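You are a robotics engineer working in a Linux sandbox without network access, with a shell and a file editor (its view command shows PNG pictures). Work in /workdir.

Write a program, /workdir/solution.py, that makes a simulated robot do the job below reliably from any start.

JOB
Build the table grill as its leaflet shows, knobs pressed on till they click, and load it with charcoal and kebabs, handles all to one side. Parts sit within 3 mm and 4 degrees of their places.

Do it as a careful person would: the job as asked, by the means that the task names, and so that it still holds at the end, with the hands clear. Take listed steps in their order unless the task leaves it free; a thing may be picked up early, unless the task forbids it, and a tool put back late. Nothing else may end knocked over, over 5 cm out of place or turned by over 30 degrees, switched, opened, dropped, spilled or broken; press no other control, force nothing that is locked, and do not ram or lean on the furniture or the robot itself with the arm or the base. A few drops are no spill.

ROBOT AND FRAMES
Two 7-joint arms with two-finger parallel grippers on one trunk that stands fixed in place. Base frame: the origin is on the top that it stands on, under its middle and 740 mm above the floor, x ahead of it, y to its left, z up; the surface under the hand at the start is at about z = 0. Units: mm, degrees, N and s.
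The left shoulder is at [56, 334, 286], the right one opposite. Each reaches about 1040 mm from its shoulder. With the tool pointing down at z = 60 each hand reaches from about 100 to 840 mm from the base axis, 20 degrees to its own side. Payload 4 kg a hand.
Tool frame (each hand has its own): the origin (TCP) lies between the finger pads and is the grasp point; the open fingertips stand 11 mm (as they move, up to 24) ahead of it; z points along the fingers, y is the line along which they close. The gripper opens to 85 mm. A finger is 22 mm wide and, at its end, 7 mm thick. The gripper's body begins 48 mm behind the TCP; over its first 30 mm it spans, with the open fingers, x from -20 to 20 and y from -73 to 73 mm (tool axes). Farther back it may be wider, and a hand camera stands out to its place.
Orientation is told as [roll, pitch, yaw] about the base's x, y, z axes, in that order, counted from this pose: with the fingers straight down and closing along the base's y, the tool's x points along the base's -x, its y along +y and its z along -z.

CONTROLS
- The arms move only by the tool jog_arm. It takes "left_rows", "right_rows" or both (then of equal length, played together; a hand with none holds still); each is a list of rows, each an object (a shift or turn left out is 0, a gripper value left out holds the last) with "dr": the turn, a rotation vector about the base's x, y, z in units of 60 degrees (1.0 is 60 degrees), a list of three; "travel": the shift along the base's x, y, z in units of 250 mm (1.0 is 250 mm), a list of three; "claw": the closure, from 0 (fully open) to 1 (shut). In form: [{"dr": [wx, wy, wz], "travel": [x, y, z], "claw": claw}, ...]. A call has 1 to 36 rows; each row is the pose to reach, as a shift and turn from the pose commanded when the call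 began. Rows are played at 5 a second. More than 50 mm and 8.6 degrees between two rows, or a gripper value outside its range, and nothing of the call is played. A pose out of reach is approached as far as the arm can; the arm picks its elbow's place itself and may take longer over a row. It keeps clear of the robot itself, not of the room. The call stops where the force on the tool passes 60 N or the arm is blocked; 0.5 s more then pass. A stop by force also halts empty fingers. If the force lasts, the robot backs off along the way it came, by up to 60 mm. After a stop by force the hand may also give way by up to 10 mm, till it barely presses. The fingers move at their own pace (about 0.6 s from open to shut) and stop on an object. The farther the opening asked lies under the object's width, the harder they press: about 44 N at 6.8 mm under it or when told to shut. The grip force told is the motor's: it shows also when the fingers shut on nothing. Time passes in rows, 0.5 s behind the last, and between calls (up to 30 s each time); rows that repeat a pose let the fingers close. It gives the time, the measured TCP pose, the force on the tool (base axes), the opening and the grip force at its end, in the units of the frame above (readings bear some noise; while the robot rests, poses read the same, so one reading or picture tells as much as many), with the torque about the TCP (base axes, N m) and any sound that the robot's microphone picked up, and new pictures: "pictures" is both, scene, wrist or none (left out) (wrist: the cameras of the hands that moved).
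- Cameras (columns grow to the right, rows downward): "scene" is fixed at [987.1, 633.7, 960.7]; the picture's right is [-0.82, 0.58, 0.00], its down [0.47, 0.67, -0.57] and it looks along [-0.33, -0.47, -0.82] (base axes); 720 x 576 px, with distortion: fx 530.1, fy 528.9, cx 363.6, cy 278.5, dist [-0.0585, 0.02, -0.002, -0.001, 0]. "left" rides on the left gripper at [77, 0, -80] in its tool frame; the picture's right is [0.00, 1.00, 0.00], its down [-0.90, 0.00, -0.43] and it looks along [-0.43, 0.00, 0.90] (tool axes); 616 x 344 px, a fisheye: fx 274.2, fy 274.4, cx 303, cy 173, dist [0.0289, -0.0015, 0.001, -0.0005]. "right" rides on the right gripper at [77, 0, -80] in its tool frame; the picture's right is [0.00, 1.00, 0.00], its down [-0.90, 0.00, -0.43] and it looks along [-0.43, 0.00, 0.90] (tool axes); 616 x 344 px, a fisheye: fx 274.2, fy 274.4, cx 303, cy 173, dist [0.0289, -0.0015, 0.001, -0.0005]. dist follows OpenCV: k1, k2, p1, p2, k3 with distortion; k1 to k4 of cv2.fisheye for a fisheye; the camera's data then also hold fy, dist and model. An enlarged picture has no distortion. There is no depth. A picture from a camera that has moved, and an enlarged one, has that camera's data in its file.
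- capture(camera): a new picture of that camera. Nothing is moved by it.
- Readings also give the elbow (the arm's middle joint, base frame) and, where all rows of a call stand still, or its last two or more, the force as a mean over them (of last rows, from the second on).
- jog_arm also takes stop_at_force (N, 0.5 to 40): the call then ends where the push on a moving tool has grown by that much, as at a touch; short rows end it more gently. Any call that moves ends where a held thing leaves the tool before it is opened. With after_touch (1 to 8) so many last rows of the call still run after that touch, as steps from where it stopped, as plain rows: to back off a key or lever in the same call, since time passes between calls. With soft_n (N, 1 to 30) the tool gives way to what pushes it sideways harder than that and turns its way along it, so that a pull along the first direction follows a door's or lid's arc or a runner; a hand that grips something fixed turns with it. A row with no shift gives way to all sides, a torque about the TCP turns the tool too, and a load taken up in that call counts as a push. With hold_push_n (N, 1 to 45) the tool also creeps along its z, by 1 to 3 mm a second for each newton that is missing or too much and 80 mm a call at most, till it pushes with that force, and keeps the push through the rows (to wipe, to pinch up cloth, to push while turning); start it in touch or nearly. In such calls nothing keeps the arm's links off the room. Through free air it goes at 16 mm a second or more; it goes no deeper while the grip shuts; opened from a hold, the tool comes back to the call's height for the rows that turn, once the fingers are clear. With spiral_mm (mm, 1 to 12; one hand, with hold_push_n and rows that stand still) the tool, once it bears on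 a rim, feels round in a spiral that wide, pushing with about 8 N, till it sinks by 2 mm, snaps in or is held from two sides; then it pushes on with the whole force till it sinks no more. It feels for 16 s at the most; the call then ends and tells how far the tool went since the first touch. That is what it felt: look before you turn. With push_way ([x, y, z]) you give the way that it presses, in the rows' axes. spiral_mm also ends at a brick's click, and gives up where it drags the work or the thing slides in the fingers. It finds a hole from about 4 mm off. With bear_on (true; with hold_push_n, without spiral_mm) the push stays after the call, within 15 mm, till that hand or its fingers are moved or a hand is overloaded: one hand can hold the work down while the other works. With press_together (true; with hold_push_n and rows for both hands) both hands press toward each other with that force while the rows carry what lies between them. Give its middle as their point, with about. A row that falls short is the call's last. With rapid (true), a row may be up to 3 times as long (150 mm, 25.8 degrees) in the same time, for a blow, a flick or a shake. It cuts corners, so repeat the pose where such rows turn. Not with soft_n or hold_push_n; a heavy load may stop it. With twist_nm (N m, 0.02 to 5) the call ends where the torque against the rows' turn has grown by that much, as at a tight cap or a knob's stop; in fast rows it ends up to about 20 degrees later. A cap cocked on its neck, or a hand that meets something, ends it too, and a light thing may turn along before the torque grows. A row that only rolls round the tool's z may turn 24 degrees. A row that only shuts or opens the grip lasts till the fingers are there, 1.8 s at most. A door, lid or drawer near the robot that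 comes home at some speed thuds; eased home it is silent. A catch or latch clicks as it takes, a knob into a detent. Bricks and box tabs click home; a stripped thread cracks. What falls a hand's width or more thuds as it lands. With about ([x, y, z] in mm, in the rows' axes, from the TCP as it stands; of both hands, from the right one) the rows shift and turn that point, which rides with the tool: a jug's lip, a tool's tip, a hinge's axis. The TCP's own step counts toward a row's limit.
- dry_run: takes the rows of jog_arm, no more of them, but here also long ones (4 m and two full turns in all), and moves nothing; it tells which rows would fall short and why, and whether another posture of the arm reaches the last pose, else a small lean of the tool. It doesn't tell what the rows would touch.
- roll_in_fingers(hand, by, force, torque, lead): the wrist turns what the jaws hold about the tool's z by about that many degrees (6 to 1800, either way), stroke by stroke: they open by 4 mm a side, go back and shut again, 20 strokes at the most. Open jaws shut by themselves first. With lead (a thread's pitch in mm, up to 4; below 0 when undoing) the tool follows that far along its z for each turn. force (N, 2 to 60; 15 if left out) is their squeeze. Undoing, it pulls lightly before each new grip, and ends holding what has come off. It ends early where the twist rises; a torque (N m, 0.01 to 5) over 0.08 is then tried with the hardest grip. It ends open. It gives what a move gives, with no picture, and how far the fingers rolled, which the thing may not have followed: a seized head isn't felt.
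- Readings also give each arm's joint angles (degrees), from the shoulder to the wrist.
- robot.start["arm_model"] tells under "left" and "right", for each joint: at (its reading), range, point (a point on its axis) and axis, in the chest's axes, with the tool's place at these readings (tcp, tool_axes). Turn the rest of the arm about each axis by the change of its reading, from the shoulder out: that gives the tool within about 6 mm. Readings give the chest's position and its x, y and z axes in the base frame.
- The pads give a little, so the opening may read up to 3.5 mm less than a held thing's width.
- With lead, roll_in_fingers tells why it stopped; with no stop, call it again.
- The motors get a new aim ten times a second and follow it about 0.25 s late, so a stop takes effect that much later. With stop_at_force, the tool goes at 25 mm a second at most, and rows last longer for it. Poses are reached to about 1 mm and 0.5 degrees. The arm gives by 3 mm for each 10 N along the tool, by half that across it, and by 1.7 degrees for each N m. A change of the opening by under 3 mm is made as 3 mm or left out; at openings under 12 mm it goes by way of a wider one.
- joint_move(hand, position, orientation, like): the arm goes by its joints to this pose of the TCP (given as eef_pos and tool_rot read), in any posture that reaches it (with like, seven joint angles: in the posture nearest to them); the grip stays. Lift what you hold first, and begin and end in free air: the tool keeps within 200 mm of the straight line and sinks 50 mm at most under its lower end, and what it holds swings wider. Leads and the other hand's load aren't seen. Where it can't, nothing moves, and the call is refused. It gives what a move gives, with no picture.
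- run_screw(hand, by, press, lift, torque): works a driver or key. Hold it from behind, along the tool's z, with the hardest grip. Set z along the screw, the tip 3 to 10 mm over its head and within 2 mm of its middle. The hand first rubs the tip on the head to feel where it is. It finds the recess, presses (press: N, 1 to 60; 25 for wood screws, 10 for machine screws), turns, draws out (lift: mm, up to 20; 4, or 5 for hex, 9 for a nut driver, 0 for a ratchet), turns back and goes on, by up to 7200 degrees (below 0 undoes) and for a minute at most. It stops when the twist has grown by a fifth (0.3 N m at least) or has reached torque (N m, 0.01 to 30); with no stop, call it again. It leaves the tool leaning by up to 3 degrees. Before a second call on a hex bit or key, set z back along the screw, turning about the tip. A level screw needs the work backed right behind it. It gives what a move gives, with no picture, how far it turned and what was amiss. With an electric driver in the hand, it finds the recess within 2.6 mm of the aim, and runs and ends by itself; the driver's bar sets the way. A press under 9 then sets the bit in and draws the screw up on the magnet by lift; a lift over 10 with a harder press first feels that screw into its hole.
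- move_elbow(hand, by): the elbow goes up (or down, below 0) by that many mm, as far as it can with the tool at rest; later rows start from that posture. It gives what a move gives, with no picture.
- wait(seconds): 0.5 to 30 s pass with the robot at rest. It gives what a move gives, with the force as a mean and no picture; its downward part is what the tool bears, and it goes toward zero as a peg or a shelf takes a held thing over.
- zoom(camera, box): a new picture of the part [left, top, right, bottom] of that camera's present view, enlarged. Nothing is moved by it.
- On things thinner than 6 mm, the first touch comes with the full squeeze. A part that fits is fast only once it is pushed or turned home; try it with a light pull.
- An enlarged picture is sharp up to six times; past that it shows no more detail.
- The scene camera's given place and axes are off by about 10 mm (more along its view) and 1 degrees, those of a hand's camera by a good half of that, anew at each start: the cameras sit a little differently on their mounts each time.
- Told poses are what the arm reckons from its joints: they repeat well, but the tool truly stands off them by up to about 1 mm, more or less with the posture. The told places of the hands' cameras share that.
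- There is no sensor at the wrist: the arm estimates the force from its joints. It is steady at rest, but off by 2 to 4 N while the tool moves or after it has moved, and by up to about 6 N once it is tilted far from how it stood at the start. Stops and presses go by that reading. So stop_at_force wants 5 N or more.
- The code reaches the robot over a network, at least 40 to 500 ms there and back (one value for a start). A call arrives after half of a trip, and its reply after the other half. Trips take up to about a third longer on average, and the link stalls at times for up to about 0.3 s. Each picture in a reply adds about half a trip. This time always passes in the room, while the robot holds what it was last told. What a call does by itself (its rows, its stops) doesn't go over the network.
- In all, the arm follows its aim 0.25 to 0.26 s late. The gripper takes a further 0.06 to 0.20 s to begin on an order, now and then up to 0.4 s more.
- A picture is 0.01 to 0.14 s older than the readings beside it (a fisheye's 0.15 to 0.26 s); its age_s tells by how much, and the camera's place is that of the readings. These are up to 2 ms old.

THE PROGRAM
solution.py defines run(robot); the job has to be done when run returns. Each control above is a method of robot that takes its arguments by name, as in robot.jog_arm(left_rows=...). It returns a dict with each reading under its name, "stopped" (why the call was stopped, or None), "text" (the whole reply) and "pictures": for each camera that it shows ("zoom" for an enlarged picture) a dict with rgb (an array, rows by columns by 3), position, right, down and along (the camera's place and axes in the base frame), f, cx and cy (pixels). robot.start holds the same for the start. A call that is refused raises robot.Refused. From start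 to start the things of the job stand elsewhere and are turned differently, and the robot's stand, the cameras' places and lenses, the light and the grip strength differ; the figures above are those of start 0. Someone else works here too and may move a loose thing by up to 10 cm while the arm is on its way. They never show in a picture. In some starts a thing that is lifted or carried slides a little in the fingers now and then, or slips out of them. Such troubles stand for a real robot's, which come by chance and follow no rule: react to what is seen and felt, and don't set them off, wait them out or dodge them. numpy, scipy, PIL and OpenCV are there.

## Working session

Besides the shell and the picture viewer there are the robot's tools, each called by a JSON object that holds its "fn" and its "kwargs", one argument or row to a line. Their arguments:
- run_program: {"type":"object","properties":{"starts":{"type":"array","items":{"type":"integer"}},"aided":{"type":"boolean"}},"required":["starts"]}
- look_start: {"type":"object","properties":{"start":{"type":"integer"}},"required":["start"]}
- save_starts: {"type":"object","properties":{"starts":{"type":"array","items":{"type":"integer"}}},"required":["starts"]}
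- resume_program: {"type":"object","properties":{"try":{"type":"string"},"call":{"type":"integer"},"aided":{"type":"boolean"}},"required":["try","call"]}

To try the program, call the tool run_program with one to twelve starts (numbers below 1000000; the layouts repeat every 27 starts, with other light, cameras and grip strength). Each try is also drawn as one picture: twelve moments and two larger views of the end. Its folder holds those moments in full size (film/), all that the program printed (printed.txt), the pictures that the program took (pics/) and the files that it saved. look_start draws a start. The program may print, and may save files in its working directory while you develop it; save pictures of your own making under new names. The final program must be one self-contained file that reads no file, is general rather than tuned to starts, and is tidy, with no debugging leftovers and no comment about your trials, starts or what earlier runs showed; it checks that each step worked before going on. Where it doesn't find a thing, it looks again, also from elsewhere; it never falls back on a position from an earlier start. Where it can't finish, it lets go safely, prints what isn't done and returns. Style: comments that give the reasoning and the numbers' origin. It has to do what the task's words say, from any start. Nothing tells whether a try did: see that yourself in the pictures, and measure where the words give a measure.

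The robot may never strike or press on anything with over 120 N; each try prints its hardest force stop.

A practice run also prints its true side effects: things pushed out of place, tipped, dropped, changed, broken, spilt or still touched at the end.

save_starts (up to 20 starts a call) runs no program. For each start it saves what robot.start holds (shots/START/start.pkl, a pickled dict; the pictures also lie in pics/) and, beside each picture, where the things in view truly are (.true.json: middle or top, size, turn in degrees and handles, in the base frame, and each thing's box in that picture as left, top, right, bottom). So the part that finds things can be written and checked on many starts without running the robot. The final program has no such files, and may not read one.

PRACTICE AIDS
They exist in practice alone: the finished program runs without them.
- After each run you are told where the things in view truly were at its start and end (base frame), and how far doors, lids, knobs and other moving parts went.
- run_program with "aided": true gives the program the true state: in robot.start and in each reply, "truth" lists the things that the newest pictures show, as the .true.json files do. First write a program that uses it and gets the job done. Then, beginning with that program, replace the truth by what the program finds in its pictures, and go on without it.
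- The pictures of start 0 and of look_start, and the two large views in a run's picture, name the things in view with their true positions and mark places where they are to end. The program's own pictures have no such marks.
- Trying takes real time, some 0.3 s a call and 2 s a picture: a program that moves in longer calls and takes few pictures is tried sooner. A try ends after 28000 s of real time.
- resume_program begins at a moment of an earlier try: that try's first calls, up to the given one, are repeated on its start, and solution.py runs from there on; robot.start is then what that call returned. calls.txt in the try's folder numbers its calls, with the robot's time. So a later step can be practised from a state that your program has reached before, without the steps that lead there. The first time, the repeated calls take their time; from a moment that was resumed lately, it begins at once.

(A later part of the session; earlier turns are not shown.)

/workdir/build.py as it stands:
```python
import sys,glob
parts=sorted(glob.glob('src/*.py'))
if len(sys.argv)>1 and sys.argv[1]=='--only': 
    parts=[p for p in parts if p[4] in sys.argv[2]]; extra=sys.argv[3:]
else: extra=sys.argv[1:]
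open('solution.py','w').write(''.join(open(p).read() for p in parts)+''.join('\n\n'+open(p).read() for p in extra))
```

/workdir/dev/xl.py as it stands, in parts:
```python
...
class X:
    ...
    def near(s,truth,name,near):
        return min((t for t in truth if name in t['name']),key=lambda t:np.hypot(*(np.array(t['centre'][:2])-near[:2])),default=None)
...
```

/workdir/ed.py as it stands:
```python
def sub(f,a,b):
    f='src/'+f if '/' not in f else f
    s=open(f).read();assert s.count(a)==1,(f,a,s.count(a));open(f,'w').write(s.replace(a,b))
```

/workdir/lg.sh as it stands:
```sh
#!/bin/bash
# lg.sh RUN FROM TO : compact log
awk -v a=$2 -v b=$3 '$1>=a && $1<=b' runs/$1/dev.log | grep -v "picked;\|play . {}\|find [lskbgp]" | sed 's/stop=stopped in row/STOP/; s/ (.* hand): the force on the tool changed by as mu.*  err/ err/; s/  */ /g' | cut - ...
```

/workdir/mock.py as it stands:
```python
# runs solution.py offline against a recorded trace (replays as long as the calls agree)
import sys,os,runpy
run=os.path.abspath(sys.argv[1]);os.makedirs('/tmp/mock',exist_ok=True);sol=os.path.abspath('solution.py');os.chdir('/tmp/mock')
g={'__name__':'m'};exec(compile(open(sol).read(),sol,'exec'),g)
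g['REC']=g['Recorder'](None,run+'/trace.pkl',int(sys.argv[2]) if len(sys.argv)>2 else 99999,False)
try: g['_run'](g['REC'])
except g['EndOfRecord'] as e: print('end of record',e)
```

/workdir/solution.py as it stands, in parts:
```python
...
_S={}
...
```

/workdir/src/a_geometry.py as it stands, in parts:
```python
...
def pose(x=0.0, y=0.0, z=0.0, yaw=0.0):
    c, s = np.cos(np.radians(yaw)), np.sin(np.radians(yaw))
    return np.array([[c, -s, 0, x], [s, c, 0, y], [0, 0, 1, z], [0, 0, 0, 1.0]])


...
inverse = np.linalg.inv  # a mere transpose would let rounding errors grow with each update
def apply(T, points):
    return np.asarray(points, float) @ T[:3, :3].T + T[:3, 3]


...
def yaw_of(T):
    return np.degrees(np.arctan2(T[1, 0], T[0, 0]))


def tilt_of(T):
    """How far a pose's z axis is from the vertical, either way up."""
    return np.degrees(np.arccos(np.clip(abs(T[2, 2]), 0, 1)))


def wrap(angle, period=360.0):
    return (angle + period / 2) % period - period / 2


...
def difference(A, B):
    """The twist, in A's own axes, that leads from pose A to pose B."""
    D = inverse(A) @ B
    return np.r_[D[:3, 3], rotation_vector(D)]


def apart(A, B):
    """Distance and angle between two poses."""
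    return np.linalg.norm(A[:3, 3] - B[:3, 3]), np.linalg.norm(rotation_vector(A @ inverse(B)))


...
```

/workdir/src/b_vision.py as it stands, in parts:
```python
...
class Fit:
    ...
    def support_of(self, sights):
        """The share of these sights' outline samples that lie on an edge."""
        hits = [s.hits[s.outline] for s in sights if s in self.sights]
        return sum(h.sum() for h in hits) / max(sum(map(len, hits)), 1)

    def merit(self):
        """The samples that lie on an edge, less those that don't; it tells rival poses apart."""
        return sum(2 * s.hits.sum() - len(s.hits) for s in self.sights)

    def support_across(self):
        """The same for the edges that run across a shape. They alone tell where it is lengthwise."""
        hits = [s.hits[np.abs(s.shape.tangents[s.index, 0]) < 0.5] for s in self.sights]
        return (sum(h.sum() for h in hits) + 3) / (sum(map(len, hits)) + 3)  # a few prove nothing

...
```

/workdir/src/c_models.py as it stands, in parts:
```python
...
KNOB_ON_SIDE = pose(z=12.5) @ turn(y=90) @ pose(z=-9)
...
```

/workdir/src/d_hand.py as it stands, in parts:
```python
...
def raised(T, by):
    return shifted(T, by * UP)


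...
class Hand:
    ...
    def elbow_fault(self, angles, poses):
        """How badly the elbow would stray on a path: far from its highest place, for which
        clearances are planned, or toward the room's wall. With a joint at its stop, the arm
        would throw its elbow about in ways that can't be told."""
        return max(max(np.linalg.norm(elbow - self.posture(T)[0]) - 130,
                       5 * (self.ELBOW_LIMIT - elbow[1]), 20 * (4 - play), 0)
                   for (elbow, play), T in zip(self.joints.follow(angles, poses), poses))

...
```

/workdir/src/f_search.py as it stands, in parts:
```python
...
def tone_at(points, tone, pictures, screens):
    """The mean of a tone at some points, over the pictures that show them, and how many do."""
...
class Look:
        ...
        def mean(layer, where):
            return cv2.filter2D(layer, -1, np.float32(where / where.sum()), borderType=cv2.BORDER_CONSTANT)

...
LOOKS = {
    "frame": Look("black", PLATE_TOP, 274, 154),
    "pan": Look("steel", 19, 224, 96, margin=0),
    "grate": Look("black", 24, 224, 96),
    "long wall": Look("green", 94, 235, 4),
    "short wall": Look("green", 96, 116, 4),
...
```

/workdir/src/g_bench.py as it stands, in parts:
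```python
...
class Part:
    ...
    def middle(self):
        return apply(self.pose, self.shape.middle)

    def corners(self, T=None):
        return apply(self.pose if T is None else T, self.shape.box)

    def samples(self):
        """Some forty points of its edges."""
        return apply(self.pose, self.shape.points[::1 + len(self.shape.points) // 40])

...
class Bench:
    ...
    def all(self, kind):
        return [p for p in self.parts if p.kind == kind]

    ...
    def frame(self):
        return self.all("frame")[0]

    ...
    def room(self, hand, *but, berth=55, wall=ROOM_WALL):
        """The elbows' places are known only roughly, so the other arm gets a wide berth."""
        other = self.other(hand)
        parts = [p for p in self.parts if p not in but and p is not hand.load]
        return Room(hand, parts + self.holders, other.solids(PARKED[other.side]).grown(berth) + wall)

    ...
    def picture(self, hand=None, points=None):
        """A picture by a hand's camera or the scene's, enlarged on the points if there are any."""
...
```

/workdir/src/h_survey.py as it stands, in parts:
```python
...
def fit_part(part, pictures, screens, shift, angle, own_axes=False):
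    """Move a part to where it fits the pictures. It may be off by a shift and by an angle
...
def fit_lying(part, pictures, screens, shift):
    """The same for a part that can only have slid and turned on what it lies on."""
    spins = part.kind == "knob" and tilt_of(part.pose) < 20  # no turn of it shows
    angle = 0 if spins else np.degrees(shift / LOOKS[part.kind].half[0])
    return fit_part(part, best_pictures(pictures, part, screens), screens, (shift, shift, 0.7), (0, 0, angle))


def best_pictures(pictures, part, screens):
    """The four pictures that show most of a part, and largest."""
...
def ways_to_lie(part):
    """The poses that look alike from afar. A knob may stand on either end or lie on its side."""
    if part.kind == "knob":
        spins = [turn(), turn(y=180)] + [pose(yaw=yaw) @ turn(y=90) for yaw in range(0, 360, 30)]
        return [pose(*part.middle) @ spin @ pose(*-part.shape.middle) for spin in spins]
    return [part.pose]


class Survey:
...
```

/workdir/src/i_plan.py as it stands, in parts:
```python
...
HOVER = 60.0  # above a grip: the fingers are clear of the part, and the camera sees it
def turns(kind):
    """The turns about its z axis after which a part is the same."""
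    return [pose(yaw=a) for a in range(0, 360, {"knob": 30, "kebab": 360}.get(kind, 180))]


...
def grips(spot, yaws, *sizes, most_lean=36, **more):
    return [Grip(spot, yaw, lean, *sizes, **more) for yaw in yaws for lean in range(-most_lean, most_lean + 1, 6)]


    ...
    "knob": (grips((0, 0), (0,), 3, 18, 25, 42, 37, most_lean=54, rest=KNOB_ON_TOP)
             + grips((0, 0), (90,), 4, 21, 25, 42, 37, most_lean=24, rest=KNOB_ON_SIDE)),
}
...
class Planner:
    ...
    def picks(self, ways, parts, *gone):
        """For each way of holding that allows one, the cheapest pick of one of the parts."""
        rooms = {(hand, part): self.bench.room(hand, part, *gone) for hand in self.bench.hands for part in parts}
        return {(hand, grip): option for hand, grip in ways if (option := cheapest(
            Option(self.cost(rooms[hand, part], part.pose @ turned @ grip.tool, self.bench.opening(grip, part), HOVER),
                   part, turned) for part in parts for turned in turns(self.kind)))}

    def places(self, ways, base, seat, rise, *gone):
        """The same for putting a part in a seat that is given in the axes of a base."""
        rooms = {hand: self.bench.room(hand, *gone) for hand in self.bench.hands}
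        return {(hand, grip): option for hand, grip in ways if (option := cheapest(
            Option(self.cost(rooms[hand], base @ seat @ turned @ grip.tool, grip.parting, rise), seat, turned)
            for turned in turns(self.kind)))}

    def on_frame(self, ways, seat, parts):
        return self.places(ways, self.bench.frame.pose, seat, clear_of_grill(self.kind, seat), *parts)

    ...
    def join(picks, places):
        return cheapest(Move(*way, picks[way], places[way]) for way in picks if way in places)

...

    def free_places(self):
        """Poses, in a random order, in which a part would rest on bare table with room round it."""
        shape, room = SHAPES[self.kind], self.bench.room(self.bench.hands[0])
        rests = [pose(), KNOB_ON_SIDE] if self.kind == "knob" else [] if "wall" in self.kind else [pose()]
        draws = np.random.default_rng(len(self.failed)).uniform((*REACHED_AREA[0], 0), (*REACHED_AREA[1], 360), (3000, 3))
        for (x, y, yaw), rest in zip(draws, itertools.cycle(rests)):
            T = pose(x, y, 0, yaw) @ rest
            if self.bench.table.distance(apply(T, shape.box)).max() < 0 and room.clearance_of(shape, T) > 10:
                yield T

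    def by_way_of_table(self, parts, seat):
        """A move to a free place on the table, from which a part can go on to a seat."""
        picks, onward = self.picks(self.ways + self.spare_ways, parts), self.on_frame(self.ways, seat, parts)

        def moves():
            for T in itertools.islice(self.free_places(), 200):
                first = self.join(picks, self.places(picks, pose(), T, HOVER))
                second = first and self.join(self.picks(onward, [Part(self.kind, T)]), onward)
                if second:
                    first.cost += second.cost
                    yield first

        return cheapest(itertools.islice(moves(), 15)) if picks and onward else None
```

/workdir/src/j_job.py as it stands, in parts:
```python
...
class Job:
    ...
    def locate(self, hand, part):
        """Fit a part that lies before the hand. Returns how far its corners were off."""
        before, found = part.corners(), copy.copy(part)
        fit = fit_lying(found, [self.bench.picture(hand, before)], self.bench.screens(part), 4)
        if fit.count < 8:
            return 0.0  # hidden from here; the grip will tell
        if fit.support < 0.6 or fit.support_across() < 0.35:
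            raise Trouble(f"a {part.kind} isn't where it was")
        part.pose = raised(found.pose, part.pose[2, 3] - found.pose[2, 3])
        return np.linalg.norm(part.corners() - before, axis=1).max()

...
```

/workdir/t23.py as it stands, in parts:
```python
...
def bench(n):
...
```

```bash
cd /workdir && python - <<'EOF'
from ed import sub
sub('i_plan.py','''             + grips((0, 0), (90,), 4, 21, 25, 42, 37, most_lean=24, rest=KNOB_ON_SIDE)),''','''             + grips((0, 0), (0,), 4, 21, 25, 42, 37, most_lean=24, rest=KNOB_ON_SIDE)
             + grips((0, 0), (90,), 4, 21, 18, 34, 30, most_lean=12, rest=KNOB_ON_SIDE)),''')
sub('i_plan.py','''    def free_places(self):''','''    def free_places(self, *gone):''')
sub('i_plan.py','''self.bench.room(self.bench.hands[0])
        rests''','''self.bench.room(self.bench.hands[0], *gone)
        rests''')
sub('i_plan.py','''self.on_frame(self.ways, seat, parts)

        def moves():
            for T in itertools.islice(self.free_places(), 200):
                first = self.join(picks, self.places(picks, pose(), T, HOVER))
                second = first and self.join(self.picks(onward, [Part(self.kind, T)]), onward)''','''self.on_frame(self.ways, seat, parts)
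        gone = parts if len(parts) == 1 else []

        def moves():
            for T in itertools.islice(self.free_places(*gone), 200):
                first = self.join(picks, self.places(picks, pose(), T, HOVER, *gone))
                second = first and self.join(self.picks(onward, [Part(self.kind, T)], *gone), onward)''')
EOF
cat > dev/log.py <<'EOF'
# ---- development only: logs what the program does ----
import time as _t
_L=open('dev.log','w') if __name__!='dv' else None
def _log(*a):
    n=globals().get('REC');s='%3d'%n.n if n else ''
    print(s,*a,file=_L,flush=True)
_FITS=[];_S={}
def _wrap(cls,name,before=None,after=None):
    f=getattr(cls,name)
    def g(*a,**k):
        if before: before(*a,**k)
        try: r=f(*a,**k)
        except Trouble as e:
            if not hasattr(e,'told'): e.told=1;_log('TROUBLE in',name,str(e)[:110],_sup() if _FITS else '',_FITS and '%.2f'%_FITS[-1].support_across());_shot('trouble')
            raise
        if after: after(r,*a,**k)
        return r
    setattr(cls,name,g)
def _p(T): return '[%.1f %.1f %.1f | %.1f %.1f]'%(*T[:3,3],yaw_of(T),np.degrees(np.arccos(np.clip(T[2,2],-1,1))))
def _f(v): return '['+' '.join('%.1f'%x for x in v)+']'
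def _shot(tag,fit=None):
    fit=fit or (_FITS and _FITS[-1])
    if not fit or not fit.sights: return
    out={}
    for s in fit.sights:
        im=out.setdefault(id(s.picture),(255*(np.clip(s.picture.smooth[:,:,::-1],0,255)/255.)**.7).astype(np.uint8).copy())
        for p,h in zip(s.pixels,getattr(s,'hits',np.zeros(len(s.pixels)))): cv2.circle(im,tuple(np.round(p*16).astype(int)),16,(0,255,0) if h else (0,0,255),-1,cv2.LINE_AA,4)
    ims=list(out.values())[:3];H=max(i.shape[0] for i in ims)
    import os;os.makedirs('fits',exist_ok=True)
    cv2.imwrite('fits/%04d_%s.jpg'%(REC.n,tag),np.hstack([np.pad(i,((0,H-i.shape[0]),(0,0),(0,0))) for i in ims]))
_wrap(Fit,'__init__',after=lambda r,s,*a,**k:(_FITS.append(s),len(_FITS)>45 and _FITS.pop(0)))
def _sup(f=None): f=f or _FITS[-1];return ' '.join('%.2f/%d'%(f.support_of([s]),s.outline.sum()) for s in f.sights[:12])
def _play(r,h,poses,gap=None,**o):
    heard=REC.last.get('heard') or ''
    if o or not r or heard or gap in (0,8.5):
        _log('   play',h.side[0],o and list(o.values()),'stop=%s'%str(h.stopped)[:70] if not r else '',heard,'err',_f(h.pose[:3,3]-poses[-1][:3,3]),'F',_f(h.force),'M',_f(np.array(REC.last[h.side+'_ft_torque'])*10),'gap',h.gap,'G %.0f'%h.squeeze)
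_wrap(Hand,'play',after=_play)
_wrap(Hand,'swing_elbow',lambda h,p:_S.update(e=h.elbow.copy(),f=h.elbow_fault(h.angles,p),T=h.pose),lambda r,h,p:_log('   swing',h.side,_f(_S['e']),'->',_f(h.elbow),'fault %.0f -> %.0f'%(_S['f'],h.elbow_fault(h.angles,p))))
def _rd(r,h,reply):
    import re
    m=re.findall(r'.*leant.*',reply.get('text',''))
    if m: _log('   LEANT',m,_f(h.elbow))
_wrap(Hand,'read',after=_rd)
_wrap(Bench,'drive',after=lambda r,b,h,T,g:apart(h.pose,T)[0]>2 and _log('   drive missed',_f(h.pose[:3,3]-T[:3,3])))
_sg=Survey.suggest
def _suggest(s,k,c,p,o,lift=0):
    r=sorted(_sg(s,k,c,p,o,lift),key=lambda r:-r[0]);_log('suggest',k,lift,' '.join('%.2f'%a+_f([*q.pose[:2,3],yaw_of(q.pose)]) for a,q in r[:c+1]));return r
Survey.suggest=_suggest
_wrap(Survey,'find_leaflet',after=lambda r,s,*a:_log('leaflet',[_p(p.pose) for p in s.bench.all('leaflet')]))
_wrap(Survey,'calibrate',after=lambda r,s:_log('calibrated',_p(s.bench.frame.pose),[_f(h.camera.offset) for h in s.bench.hands]))
_wrap(Survey,'find_frame_again',lambda s,p:_S.update(F=s.bench.frame.pose),lambda r,s,p:_log('frame again',_f(difference(_S['F'],s.bench.frame.pose)),'%.2f'%_FITS[-1].support))
_wrap(Survey,'is_there',after=lambda r,s,p,pics:(not r or _FITS[-1].support<.7) and _log('   is_there',r,p.kind,_p(p.pose),'%.2f %.2f'%(_FITS[-1].support,_FITS[-1].support_across()),'tone',_S.get('tone')))
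def _tone(r,part,pictures,screens):
    t,v=tone_at((part.samples()+part.middle)/2,LOOKS[part.kind].tone,pictures,screens);_S['tone']='%.2f'%(t@v/max(v.sum(),1))
    if r and t@v<.45*v.sum(): _log('   weak tone',part.kind,_S['tone'])
_wrap(Survey,'has_its_tone',after=_tone);Survey.has_its_tone=staticmethod(Survey.has_its_tone)
def _insp(r,s,p):
    n=len(ways_to_lie(p));fs=_FITS[-3*n:][2::3];best=max(fs,key=lambda f:f.merit())
    _log('inspect',r,p.kind,_p(_S['I']),'->',_p(p.pose),_sup(best),'tone',_S.get('tone'),'merits',[int(f.merit()) for f in fs],'cpu %.0f'%_t.process_time());_shot('inspect',best)
_wrap(Survey,'inspect',lambda s,p:_S.update(I=p.pose),_insp)
def _b4pick(j,h,g,p): _S['T']=p.pose.copy();_log('PICK',p.kind,h.side,_p(p.pose),'lean %.0f'%tilt_of(p.pose@g.tool),'/ %.0f'%np.degrees(np.arccos(-g.tool[2,2])),'w',g.width,'cpu %.0f'%_t.process_time())
_wrap(Job,'pick',_b4pick,lambda r,j,h,g,p:(_log('   picked; moved',_f(difference(_S['T'],p.pose)),_sup()),_shot('pick')))
def _b4m(j,pics,p,*a): _S['T']=p.pose.copy();_S['F']=j.bench.frame.pose.copy();_S['piv']=a[2].copy()
def _true_off(p,place):
    tr=REC.last.get('truth',[]);fr=[t for t in tr if 'frame' in t['name']]
    c=p.middle;near=[t for t in tr if np.linalg.norm(t['centre']-c)<12 and p.kind.split()[0][:4] in t['name']]
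    if not fr or not near: return ''
    f=pose(*fr[0]['centre'][:2],0,fr[0]['yaw']+180*(abs(wrap(fr[0]['yaw']-yaw_of(_S['J'].bench.frame.pose)))>90));d=apply(inverse(f),near[0]['centre'])-p.corners(place).mean(0)
    return 'TRUE '+_f(d)+' (meas '+_f(apply(inverse(_S['J'].bench.frame.pose),c)-p.corners(place).mean(0))+') tilt %s'%near[0].get('tilt')
def _am(r,j,pics,p,*a):
    F=j.bench.frame.pose;h=[h for h in j.bench.hands if h.load is p];_S['J']=j
    place=min((s@t for s in j.seats[p.kind] for t in turns(p.kind)),key=lambda s:sum(apart(F@s,p.pose)))
    _log('   measure',('in hand '+_f(difference(_S['piv'],p.pose@inverse(_S['T'])@_S['piv']))+' F '+_f(h[0].force)) if h else ('REVIEW ' if len(pics)>2 else 'SEATED ')+_f(difference(F@place,p.pose))+' '+_true_off(p,place),'frame',_f(difference(_S['F'],F)[[0,1,2,5]]),_sup(),'' if r else 'LOST');_shot('held' if h else 'seated%d'%len(_FITS[-1].sights) if len(pics)<3 else 'review%d'%(p.middle[1]))
_wrap(Job,'measure',_b4m,_am)
def _al(r,j,h,p): _log('   locate %.1f'%r,_f(difference(_S['L'],p.pose)[[0,1,5]]),_sup(),'across %.2f'%_FITS[-1].support_across())
_wrap(Job,'locate',lambda j,h,p:_S.update(L=p.pose.copy()),_al)
_TR=[]
def _truth(r):
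    for t in r.get('truth',[]):
        v=np.r_[t['centre'],t['yaw'] or 0,t.get('tilt') or 0]
        if not any(n==t['name'] and np.abs(v-o).max()<2.5 for n,o in _TR):
            _TR.append((t['name'],v))
            if REC.n>45: _log('      ~',t['name'],_f(v))
for _n in ('advance','recover'): _wrap(Job,_n)
_wrap(Survey,'first_look')
_wrap(Job,'set_down',lambda j,h,p:_log('   down at',_p(p)))
_wrap(Job,'seat',lambda j,h,s,p:_log('   to',_p(p)))
EOF
python build.py dev/log.py dev/trace.py && python mock.py runs/018_start14 60; cut -c1-200 /tmp/mock/dev.log | head -40
```

```text
end of record call 59: jog_arm but recorded zoom
 12    swing right [85.0 -339.1 705.9] -> [80.1 -303.0 705.0] fault 73 -> 0
 20    swing right [320.1 -104.0 528.1] -> [327.0 -173.0 570.9] fault 86 -> 0
 22 suggest frame 0 0.73[550.6 64.5 85.6] 0.33[552.5 85.2 85.7]
 50    drive missed [1.0 0.7 2.1]
 52 calibrated [549.2 64.9 -0.0 | 85.7 0.0] ['[1.2 1.0 1.7]', '[-1.2 -1.0 1.3]']
 54 leaflet ['[363.6 -9.9 0.0 | 2.3 0.0]']
 54 suggest long wall 0 0.66[499.7 -245.3 103.5] 0.61[540.3 -235.3 103.6] 0.44[488.1 -196.5 103.8]
 54 suggest short wall 0 0.74[622.0 -215.9 103.8] 0.65[581.5 -226.0 103.6] 0.15[239.4 249.8 90.4]
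 54 suggest grate 0 0.85[499.2 377.1 92.8] 0.65[501.7 357.6 92.8]
 54 suggest pan 0 0.78[760.3 -214.5 91.5] 0.41[715.8 402.5 176.5]
 54 suggest kebab 0 0.73[686.8 290.3 -2.0] 0.73[692.9 458.0 -1.9] 0.71[688.6 346.2 -2.0] 0.69[690.7 402.2 -2.0] 0.54[692.9 458.1 178.0]
 54 suggest briquette 0 0.76[751.8 213.5 176.3] 0.76[762.1 79.1 172.3] 0.72[779.8 18.2 12.1] 0.71[796.4 154.2 1.2] 0.71[793.7 -50.7 145.7] 0.49[786.9 154.0 1.2]
 54 suggest knob 0 0.73[418.2 -54.0 90.0] 0.70[725.7 -46.9 90.0] 0.66[704.4 125.9 30.0] 0.62[679.2 33.7 30.0]
 54 PICK pan right [760.3 -214.5 -2.3 | 91.5 0.0] lean 0 / 0 w 1.6 cpu 44
 55    drive missed [-5.1 0.5 2.7]
 56    locate 0.4 [-0.1 -0.2 -0.1] 0.94/118 across 0.98
```

```bash
cd /workdir && python - <<'EOF'
from ed import sub
sub('h_survey.py','''    spins = part.kind == "knob" and tilt_of(part.pose) < 20  # no turn of it shows
    angle = 0 if spins else np.degrees(shift / LOOKS[part.kind].half[0])
    return fit_part(part, best_pictures(pictures, part, screens), screens, (shift, shift, 0.7), (0, 0, angle))
''','''    height, spins = part.pose[2, 3], part.kind == "knob" and tilt_of(part.pose) < 20  # no turn of that shows
    angle = 0 if spins else np.degrees(shift / LOOKS[part.kind].half[0])
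    fit = fit_part(part, best_pictures(pictures, part, screens), screens, (shift, shift, 0.7), (0, 0, angle))
    part.pose[2, 3] = height  # it was free only to take up the camera's error
    return fit
''')
sub('j_job.py','''        part.pose = raised(found.pose, part.pose[2, 3] - found.pose[2, 3])
''','''        part.pose = found.pose
''')
EOF
python build.py dev/log.py dev/trace.py
```

```text
(no output)
```

{"fn": "run_program", "kwargs": {
  "starts": [18,19,7,12],
  "aided": true
}}

```text
start 18: the program ran to its end; ended at 825 s after 418 calls; force stops 0; side effects: none; picture: runs/024_start18/film.png
truly, at the start (base frame, mm): black grill frame middle [550.0, 80.0, 60.0], turned 90.0 degrees; steel ash pan middle [729.0, -219.0, 10.0], turned 98.0 degrees; iron coal grate middle [431.0, 423.0, 13.0], turned 166.0 degrees; long grill wall middle [438.0, -244.0, 55.0], turned 93.0 degrees; short grill wall middle [522.0, -239.0, 55.0], turned 93.0 degrees; long grill wall middle [396.0, -246.0, 55.0], turned 93.0 degrees; short grill wall middle [480.0, -241.0, 55.0], turned 93.0 degrees; charcoal briquette middle [741.0, -49.0, 14.0], turned 85.0 degrees; charcoal briquette middle [726.0, 64.0, 14.0], turned -1.0 degrees; charcoal briquette middle [695.0, 191.0, 14.0], turned -49.0 degrees; charcoal briquette middle [769.0, 162.0, 14.0], turned 10.0 degrees; charcoal briquette middle [793.0, 87.0, 14.0], turned -65.0 degrees; seekh kebab middle [701.0, 287.0, 16.0], turned 87.0 degrees; seekh kebab middle [704.0, 342.0, 16.0], turned 87.0 degrees; seekh kebab middle [707.0, 398.0, 16.0], turned 87.0 degrees; seekh kebab middle [711.0, 454.0, 16.0], turned 87.0 degrees
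truly, at the end (base frame, mm): black grill frame middle [550.0, 80.0, 60.0], turned 90.0 degrees; steel ash pan middle [549.0, 79.0, 28.0], turned 90.0 degrees; iron coal grate middle [550.0, 80.0, 45.0], turned -90.0 degrees; long grill wall middle [485.0, 80.0, 63.0], turned -90.0 degrees; short grill wall middle [549.0, 204.0, 63.0], turned -180.0 degrees; long grill wall middle [616.0, 80.0, 63.0], turned 90.0 degrees; short grill wall middle [550.0, -45.0, 63.0], turned -180.0 degrees; charcoal briquette middle [551.0, 79.0, 56.0], turned 90.0 degrees; charcoal briquette middle [550.0, 37.0, 56.0], turned -90.0 degrees; charcoal briquette middle [551.0, -4.0, 56.0], turned -90.0 degrees; charcoal briquette middle [550.0, 164.0, 56.0], turned 90.0 degrees; charcoal briquette middle [551.0, 121.0, 56.0], turned -90.0 degrees; seekh kebab middle [570.0, 55.0, 98.0], turned 90.0 degrees; seekh kebab middle [571.0, 6.0, 98.0], turned 90.0 degrees; seekh kebab middle [571.0, 154.0, 98.0], turned 89.0 degrees; seekh kebab middle [570.0, 105.0, 98.0], turned 90.0 degrees
The grill is built and loaded.
real 1278 s, cpu 103 s, 418 calls

start 19: the program ran to its end; ended at 1485 s after 638 calls; force stops 0; side effects: none; picture: runs/024_start19/film.png
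truly, at the start (base frame, mm): black grill frame middle [481.0, 75.0, 60.0], turned -104.0 degrees; steel ash pan middle [782.0, -240.0, 10.0], turned 89.0 degrees; iron coal grate middle [433.0, 362.0, 13.0], turned 91.0 degrees; long grill wall middle [578.0, -249.0, 55.0], turned 88.0 degrees; short grill wall middle [662.0, -252.0, 55.0], turned 88.0 degrees; long grill wall middle [536.0, -247.0, 55.0], turned 88.0 degrees; short grill wall middle [620.0, -250.0, 55.0], turned 88.0 degrees; charcoal briquette middle [663.0, -49.0, 14.0], turned 70.0 degrees; charcoal briquette middle [814.0, 100.0, 14.0], turned -36.0 degrees; charcoal briquette middle [738.0, 99.0, 14.0], turned -83.0 degrees; charcoal briquette middle [684.0, 221.0, 14.0], turned 79.0 degrees; charcoal briquette middle [786.0, 177.0, 14.0], turned 67.0 degrees; seekh kebab middle [693.0, 316.0, 16.0], turned 88.0 degrees; seekh kebab middle [695.0, 372.0, 16.0], turned 88.0 degrees; seekh kebab middle [697.0, 428.0, 16.0], turned 88.0 degrees; seekh kebab middle [699.0, 484.0, 16.0], turned 88.0 degrees
truly, at the end (base frame, mm): black grill frame middle [482.0, 75.0, 60.0], turned -104.0 degrees; steel ash pan middle [481.0, 74.0, 28.0], turned -104.0 degrees; iron coal grate middle [482.0, 75.0, 45.0], turned 76.0 degrees; long grill wall middle [545.0, 59.0, 63.0], turned -104.0 degrees; short grill wall middle [451.0, -46.0, 63.0], turned -14.0 degrees; long grill wall middle [419.0, 91.0, 63.0], turned -104.0 degrees; short grill wall middle [512.0, 197.0, 63.0], turned 166.0 degrees; charcoal briquette middle [461.0, -6.0, 56.0], turned 76.0 degrees; charcoal briquette middle [503.0, 156.0, 56.0], turned 76.0 degrees; charcoal briquette middle [492.0, 115.0, 56.0], turned -104.0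 degrees; charcoal briquette middle [472.0, 35.0, 56.0], turned 76.0 degrees; charcoal briquette middle [481.0, 74.0, 56.0], turned 76.0 degrees; seekh kebab middle [495.0, 46.0, 98.0], turned 76.0 degrees; seekh kebab middle [483.0, -3.0, 98.0], turned 76.0 degrees; seekh kebab middle [520.0, 143.0, 98.0], turned 76.0 degrees; seekh kebab middle [507.0, 95.0, 98.0], turned 76.0 degrees
Trouble: a pan doesn't go into its place
Trouble: the right arm was stopped in row 4 (right hand): the held thing left the tool
Trouble: a short wall isn't where it was
Trouble: a knob isn't where it was
The grill is built and loaded.
real 2218 s, cpu 167 s, 638 calls

start 7: the program ran to its end; ended at 1016 s after 457 calls; force stops 0; side effects: none; picture: runs/024_start7/film.png
truly, at the start (base frame, mm): black grill frame middle [554.0, 63.0, 60.0], turned 90.0 degrees; steel ash pan middle [752.0, -245.0, 10.0], turned 104.0 degrees; iron coal grate middle [403.0, 387.0, 13.0], turned 11.0 degrees; long grill wall middle [547.0, -252.0, 55.0], turned 84.0 degrees; short grill wall middle [630.0, -261.0, 55.0], turned 84.0 degrees; long grill wall middle [505.0, -248.0, 55.0], turned 84.0 degrees; short grill wall middle [589.0, -257.0, 55.0], turned 84.0 degrees; charcoal briquette middle [679.0, -11.0, 14.0], turned -120.0 degrees; charcoal briquette middle [776.0, 5.0, 14.0], turned 108.0 degrees; charcoal briquette middle [800.0, 103.0, 14.0], turned 76.0 degrees; charcoal briquette middle [684.0, 87.0, 14.0], turned -109.0 degrees; charcoal briquette middle [734.0, 160.0, 14.0], turned 97.0 degrees; seekh kebab middle [691.0, 328.0, 16.0], turned 84.0 degrees; seekh kebab middle [697.0, 384.0, 16.0], turned 84.0 degrees; seekh kebab middle [702.0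, 440.0, 16.0], turned 84.0 degrees; seekh kebab middle [708.0, 495.0, 16.0], turned 84.0 degrees
truly, at the end (base frame, mm): black grill frame middle [554.0, 63.0, 60.0], turned 90.0 degrees; steel ash pan middle [553.0, 64.0, 28.0], turned 90.0 degrees; iron coal grate middle [554.0, 65.0, 45.0], turned 90.0 degrees; long grill wall middle [619.0, 62.0, 63.0], turned -90.0 degrees; short grill wall middle [554.0, -61.0, 63.0], turned 180.0 degrees; long grill wall middle [490.0, 63.0, 63.0], turned -90.0 degrees; short grill wall middle [554.0, 189.0, 63.0], turned 179.0 degrees; charcoal briquette middle [679.0, -11.0, 14.0], turned -120.0 degrees; charcoal briquette middle [776.0, 5.0, 14.0], turned 108.0 degrees; charcoal briquette middle [800.0, 103.0, 14.0], turned 76.0 degrees; charcoal briquette middle [684.0, 87.0, 14.0], turned -109.0 degrees; charcoal briquette middle [734.0, 160.0, 14.0], turned 97.0 degrees; seekh kebab middle [691.0, 328.0, 16.0], turned 84.0 degrees; seekh kebab middle [697.0, 384.0, 16.0], turned 84.0 degrees; seekh kebab middle [702.0, 440.0, 16.0], turned 84.0 degrees; seekh kebab middle [708.0, 495.0, 16.0], turned 84.0 degrees
Trouble: a knob doesn't click
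Trouble: a knob isn't to be seen
Trouble: a knob isn't to be seen
Trouble: a knob isn't to be seen
Trouble: a knob isn't to be seen
Trouble: a knob isn't to be seen
Trouble: a knob isn't to be seen
Trouble: a knob isn't to be seen
Trouble: a knob isn't to be seen
Trouble: a knob isn't to be seen
Not done: 1 x knob, 5 x briquette, 4 x kebab
real 1375 s, cpu 116 s, 457 calls

start 12: the program ran to its end; ended at 977 s after 479 calls; force stops 0; side effects: none; picture: runs/024_start12/film.png
truly, at the start (base frame, mm): black grill frame middle [563.0, 101.0, 60.0], turned 91.0 degrees; steel ash pan middle [770.0, -292.0, 10.0], turned 93.0 degrees; iron coal grate middle [379.0, 409.0, 13.0], turned 18.0 degrees; long grill wall middle [556.0, -210.0, 55.0], turned 89.0 degrees; short grill wall middle [640.0, -212.0, 55.0], turned 89.0 degrees; long grill wall middle [514.0, -210.0, 55.0], turned 89.0 degrees; short grill wall middle [598.0, -211.0, 55.0], turned 89.0 degrees; charcoal briquette middle [665.0, -71.0, 14.0], turned -87.0 degrees; charcoal briquette middle [779.0, -109.0, 14.0], turned -42.0 degrees; charcoal briquette middle [783.0, 26.0, 14.0], turned -105.0 degrees; charcoal briquette middle [709.0, 144.0, 14.0], turned 93.0 degrees; charcoal briquette middle [720.0, 210.0, 14.0], turned 178.0 degrees; seekh kebab middle [672.0, 312.0, 16.0], turned 90.0 degrees; seekh kebab middle [672.0, 368.0, 16.0], turned 90.0 degrees; seekh kebab middle [671.0, 424.0, 16.0], turned 90.0 degrees; seekh kebab middle [671.0, 480.0, 16.0], turned 90.0 degrees
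truly, at the end (base frame, mm): black grill frame middle [562.0, 101.0, 60.0], turned 91.0 degrees; steel ash pan middle [563.0, 101.0, 28.0], turned 91.0 degrees; iron coal grate middle [563.0, 101.0, 45.0], turned -89.0 degrees; long grill wall middle [627.0, 101.0, 63.0], turned -89.0 degrees; short grill wall middle [565.0, -24.0, 63.0], turned -179.0 degrees; long grill wall middle [497.0, 100.0, 63.0], turned -89.0 degrees; short grill wall middle [559.0, 226.0, 63.0], turned -179.0 degrees; charcoal briquette middle [560.0, 142.0, 56.0], turned -89.0 degrees; charcoal briquette middle [563.0, 59.0, 56.0], turned 91.0 degrees; charcoal briquette middle [563.0, 101.0, 56.0], turned -89.0 degrees; charcoal briquette middle [561.0, 184.0, 56.0], turned -89.0 degrees; charcoal briquette middle [564.0, 17.0, 56.0], turned 91.0 degrees; seekh kebab middle [583.0, 76.0, 98.0], turned 91.0 degrees; seekh kebab middle [584.0, 26.0, 98.0], turned 91.0 degrees; seekh kebab middle [580.0, 176.0, 98.0], turned 91.0 degrees; seekh kebab middle [581.0, 126.0, 98.0], turned 91.0 degrees
Trouble: a grate isn't where it was
The grill is built and loaded.
real 1514 s, cpu 123 s, 479 calls
```

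```bash
cd /workdir; grep -n "TROUBLE" runs/024_start7/dev.log | head -2 | cut -c1-150; n=$(grep TROUBLE runs/024_start7/dev.log | head -1 | awk '{print $1}'); ./lg.sh 024_start7 $((n-22)) $((n+26)) 220; echo; ./lg.sh 024_start19 54 125 200
```

```text
150:262 TROUBLE in seat a knob doesn't click 1.00/41 0.87/104 1.00/15 0.81/324 0.86
157:283 TROUBLE in advance a knob isn't to be seen 1.00/11 1.00/42 1.00/40 0.95/40 0.98
241 play r [9.0] STOP 1 err [0.8 0.7 9.1] F [-0.5 0.3 1.8] M [-0.8 0.5 1.0] gap 0.0 G 27
242 play r [35, [0, 0, -1]] snap err [-0.5 -0.2 -1.4] F [-8.6 -11.1 35.2] M [-3.7 4.8 1.2] gap 0.0 G 28
243 PICK knob left [665.3 165.5 0.0 | -150.0 0.0] lean 12 / 12 w 25 cpu 72
246 locate 1.3 [1.3 0.2 -0.0] 1.00/40 across 0.98
247 play l [9.0] err [-0.3 0.4 -0.0] F [4.3 1.5 0.5] M [-3.5 5.6 -0.3] gap 42.3 G 0
248 locate 0.4 [-0.4 0.2 -0.0] 1.00/42 across 0.92
249 to [-125.0 65.0 109.0 | 90.0 0.0]
252 measure in hand [-0.9 0.1 -0.8 -0.2 0.0 0.0] F [4.2 1.5 -0.9] frame [1.8 0.5 -0.4 0.0] 1.00/41 0.87/104 1.00/15 0.81/324 
254 play l [9.0] err [0.3 -0.5 2.6] F [2.5 2.0 4.3] M [-4.1 5.2 0.7] gap 24.9 G 38
259 play l [9.0] STOP 1 err [-0.1 0.2 9.3] F [1.6 2.2 -0.2] M [-3.9 4.4 0.9] gap 0.0 G 28
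260 play l [35, [0, 0, -1]] err [0.7 0.1 -0.9] F [-7.5 10.8 34.2] M [-1.9 5.2 1.4] gap 0.0 G 28
261 play l [45, [0, 0, -1]] err [0.7 0.1 -1.0] F [-10.6 13.6 44.8] M [-1.3 5.4 1.7] gap 0.0 G 28
262 TROUBLE in seat a knob doesn't click 1.00/41 0.87/104 1.00/15 0.81/324 0.86
283 frame again [0.0 -0.0 -0.0 0.0 0.0 0.0] 0.86
283 is_there True leaflet [349.6 24.4 0.0 | -2.4 0.0] 0.69 0.80 tone None
283 suggest knob 0 
283 suggest knob 20 
283 suggest knob 45 
283 suggest knob 109 0.59[488.2 -61.2 60.0]
283 TROUBLE in advance a knob isn't to be seen 1.00/11 1.00/42 1.00/40 0.95/40 0.98

 54 locate 8.0 [-1.2 -7.0 0.4] 0.98/101 across 1.00
 55 locate 0.4 [-0.3 -0.2 -0.0] 1.00/102 across 1.00
 56 play r [9.0] err [0.4 -0.2 0.2] F [0.8 0.3 1.1] M [0.7 1.6 0.4] gap 22.1 G 0
 57 locate 0.7 [-0.4 0.2 -0.1] 0.91/92 across 1.00
 58 to [0.0 0.0 18.0 | 180.0 0.0]
 59 ~ steel ash pan [482.0 74.0 141.0 -104.0 1.0]
 61 measure in hand [-1.2 0.7 -0.9 -0.6 -0.5 0.1] F [-0.1 0.5 -2.3] frame [0.0 0.3 0.1 0.0] 0.97/111 0.95/177 1.00/83 0.93/450 
 62 ~ steel ash pan [482.0 75.0 136.0 -104.0 1.0]
 63 ~ steel ash pan [482.0 75.0 31.0 -104.0 1.0]
 63 play r [9.0] err [0.9 0.2 5.2] F [-1.6 -2.8 5.9] M [1.3 1.0 0.0] gap 2.6 G 30
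 64 play r [9.0] err [0.9 0.2 5.2] F [-1.7 -2.9 5.8] M [1.4 0.9 -0.1] gap 2.6 G 31
 67 measure in hand [0.7 0.2 -0.4 0.0 -0.0 -0.2] F [0.3 -0.6 -0.8] frame [0.1 0.0 -0.3 -0.0] 0.93/91 0.97/184 1.00/84 0.94/450 
 69 play r [9.0] STOP 35 err [0.3 -0.4 5.8] F [1.3 0.6 -1.8] M [-0.4 2.1 0.9] gap 2.6 G 30
 70 play r [9.0] STOP 4 err [0.6 -0.4 5.8] F [1.4 0.8 -2.2] M [-0.1 1.7 1.1] gap 2.6 G 31
 73 measure in hand [0.4 0.2 0.2 0.0 0.0 -0.1] F [-0.7 1.3 -1.5] frame [0.3 -0.2 0.0 0.0] 0.96/91 0.99/202 1.00/85 0.94/450 
 75 play r [9.0] STOP 35 err [0.6 0.5 5.5] F [-0.4 -0.3 -1.0] M [0.9 -2.6 0.4] gap 2.6 G 30
 76 play r [9.0] STOP 4 err [0.6 0.7 5.6] F [-0.7 -0.2 -1.1] M [2.1 -2.9 0.5] gap 2.6 G 31
 79 measure in hand [-0.0 0.2 0.9 0.3 0.6 -0.2] F [1.2 -0.1 -1.6] frame [0.1 -0.2 0.3 0.0] 0.96/92 0.83/214 1.00/85 0.94/451 
 81 play r [9.0] err [0.3 0.2 4.3] F [-0.4 -1.3 5.2] M [0.0 1.7 -0.4] gap 2.6 G 31
 82 play r [9.0] err [0.3 0.2 4.3] F [-0.4 -1.3 5.1] M [-0.1 1.8 -0.4] gap 2.6 G 30
 85 measure in hand [0.1 -0.2 0.2 -0.0 0.1 -0.0] F [-0.4 -1.3 -1.4] frame [-0.4 0.4 -0.4 -0.0] 0.93/92 0.98/182 1.00/84 0.94/450 
 87 play r [9.0] STOP 35 err [-0.3 0.2 4.6] F [1.1 -0.1 -1.5] M [0.9 0.8 1.2] gap 2.6 G 30
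 88 play r [9.0] STOP 4 err [-0.0 0.1 4.5] F [1.0 0.0 -1.5] M [0.4 0.7 1.1] gap 2.6 G 31
 91 measure in hand [-0.1 -0.1 0.3 0.2 0.1 0.0] F [-0.2 0.2 -2.1] frame [0.0 -0.0 0.2 -0.0] 0.96/92 0.97/192 1.00/84 0.94/451 
 93 play r [9.0] err [0.5 0.3 3.9] F [-1.1 -1.6 5.5] M [0.7 0.6 1.5] gap 2.6 G 30
 94 play r [9.0] err [0.5 0.3 3.9] F [-1.2 -1.8 5.4] M [1.0 0.6 1.5] gap 2.6 G 31
 94 TROUBLE in seat a pan doesn't go into its place 0.96/92 0.97/192 1.00/84 0.94/451 0.93
 95 down at [781.7 -241.5 0.0 | 89.4 0.0]
 96 ~ steel ash pan [781.0 -239.0 70.0 90.0 1.0]
 97 play r [9.0] err [-0.1 -0.1 1.0] F [0.6 -0.3 0.3] M [-2.4 2.5 -0.2] gap 2.6 G 30
120 frame again [0.0 -0.0 0.0 -0.0 0.0 -0.0] 0.86
120 suggest pan 0 0.73[781.6 -241.1 89.8] 0.41[781.5 -303.7 90.1]
120 suggest pan 15 0.45[777.1 -224.6 90.0] 0.41[481.0 71.1 75.1]
```

```bash
cd /workdir; ls; wc -l src/*.py; ls runs | tail -20
```

```text
ba0.py
ba1.py
build.py
calib.pkl
dev
dev.py
devfit.py
dv.py
ed.py
explib.py
lg.sh
mock.py
pics
press.py
resume.sh
runs
sheet.py
shots
solution.py
src
src_v1
st.py
start0
t1.py
t10.py
t11.py
t12.py
t13.py
t14.py
t15.py
t16.py
t17.py
t18.py
t19.py
t2.py
t20.py
t21.py
t22.py
t23.py
t24.py
t25.py
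t26.py
t27.py
t28.py
t29.py
t3.py
t30.py
t31.py
t32.py
t4.py
t40.py
t41.py
t42.py
t5.py
t6.py
t7.py
t8.py
t9.py
tab.py
tr.py
tri.py
view
xs.py
  198 src/a_geometry.py
  226 src/b_vision.py
  136 src/c_models.py
  266 src/d_hand.py
   64 src/e_calibrate.py
  129 src/f_search.py
  211 src/g_bench.py
  240 src/h_survey.py
  171 src/i_plan.py
  284 src/j_job.py
 1925 total
018_start14
018_start15
018_start16
018_start17
018_start18
018_start19
018_start7
018_start8
019_start11
019_start13
019_start16
019_start7
020_start12
021_start12
022_start12
023_start12
024_start12
024_start18
024_start19
024_start7
```

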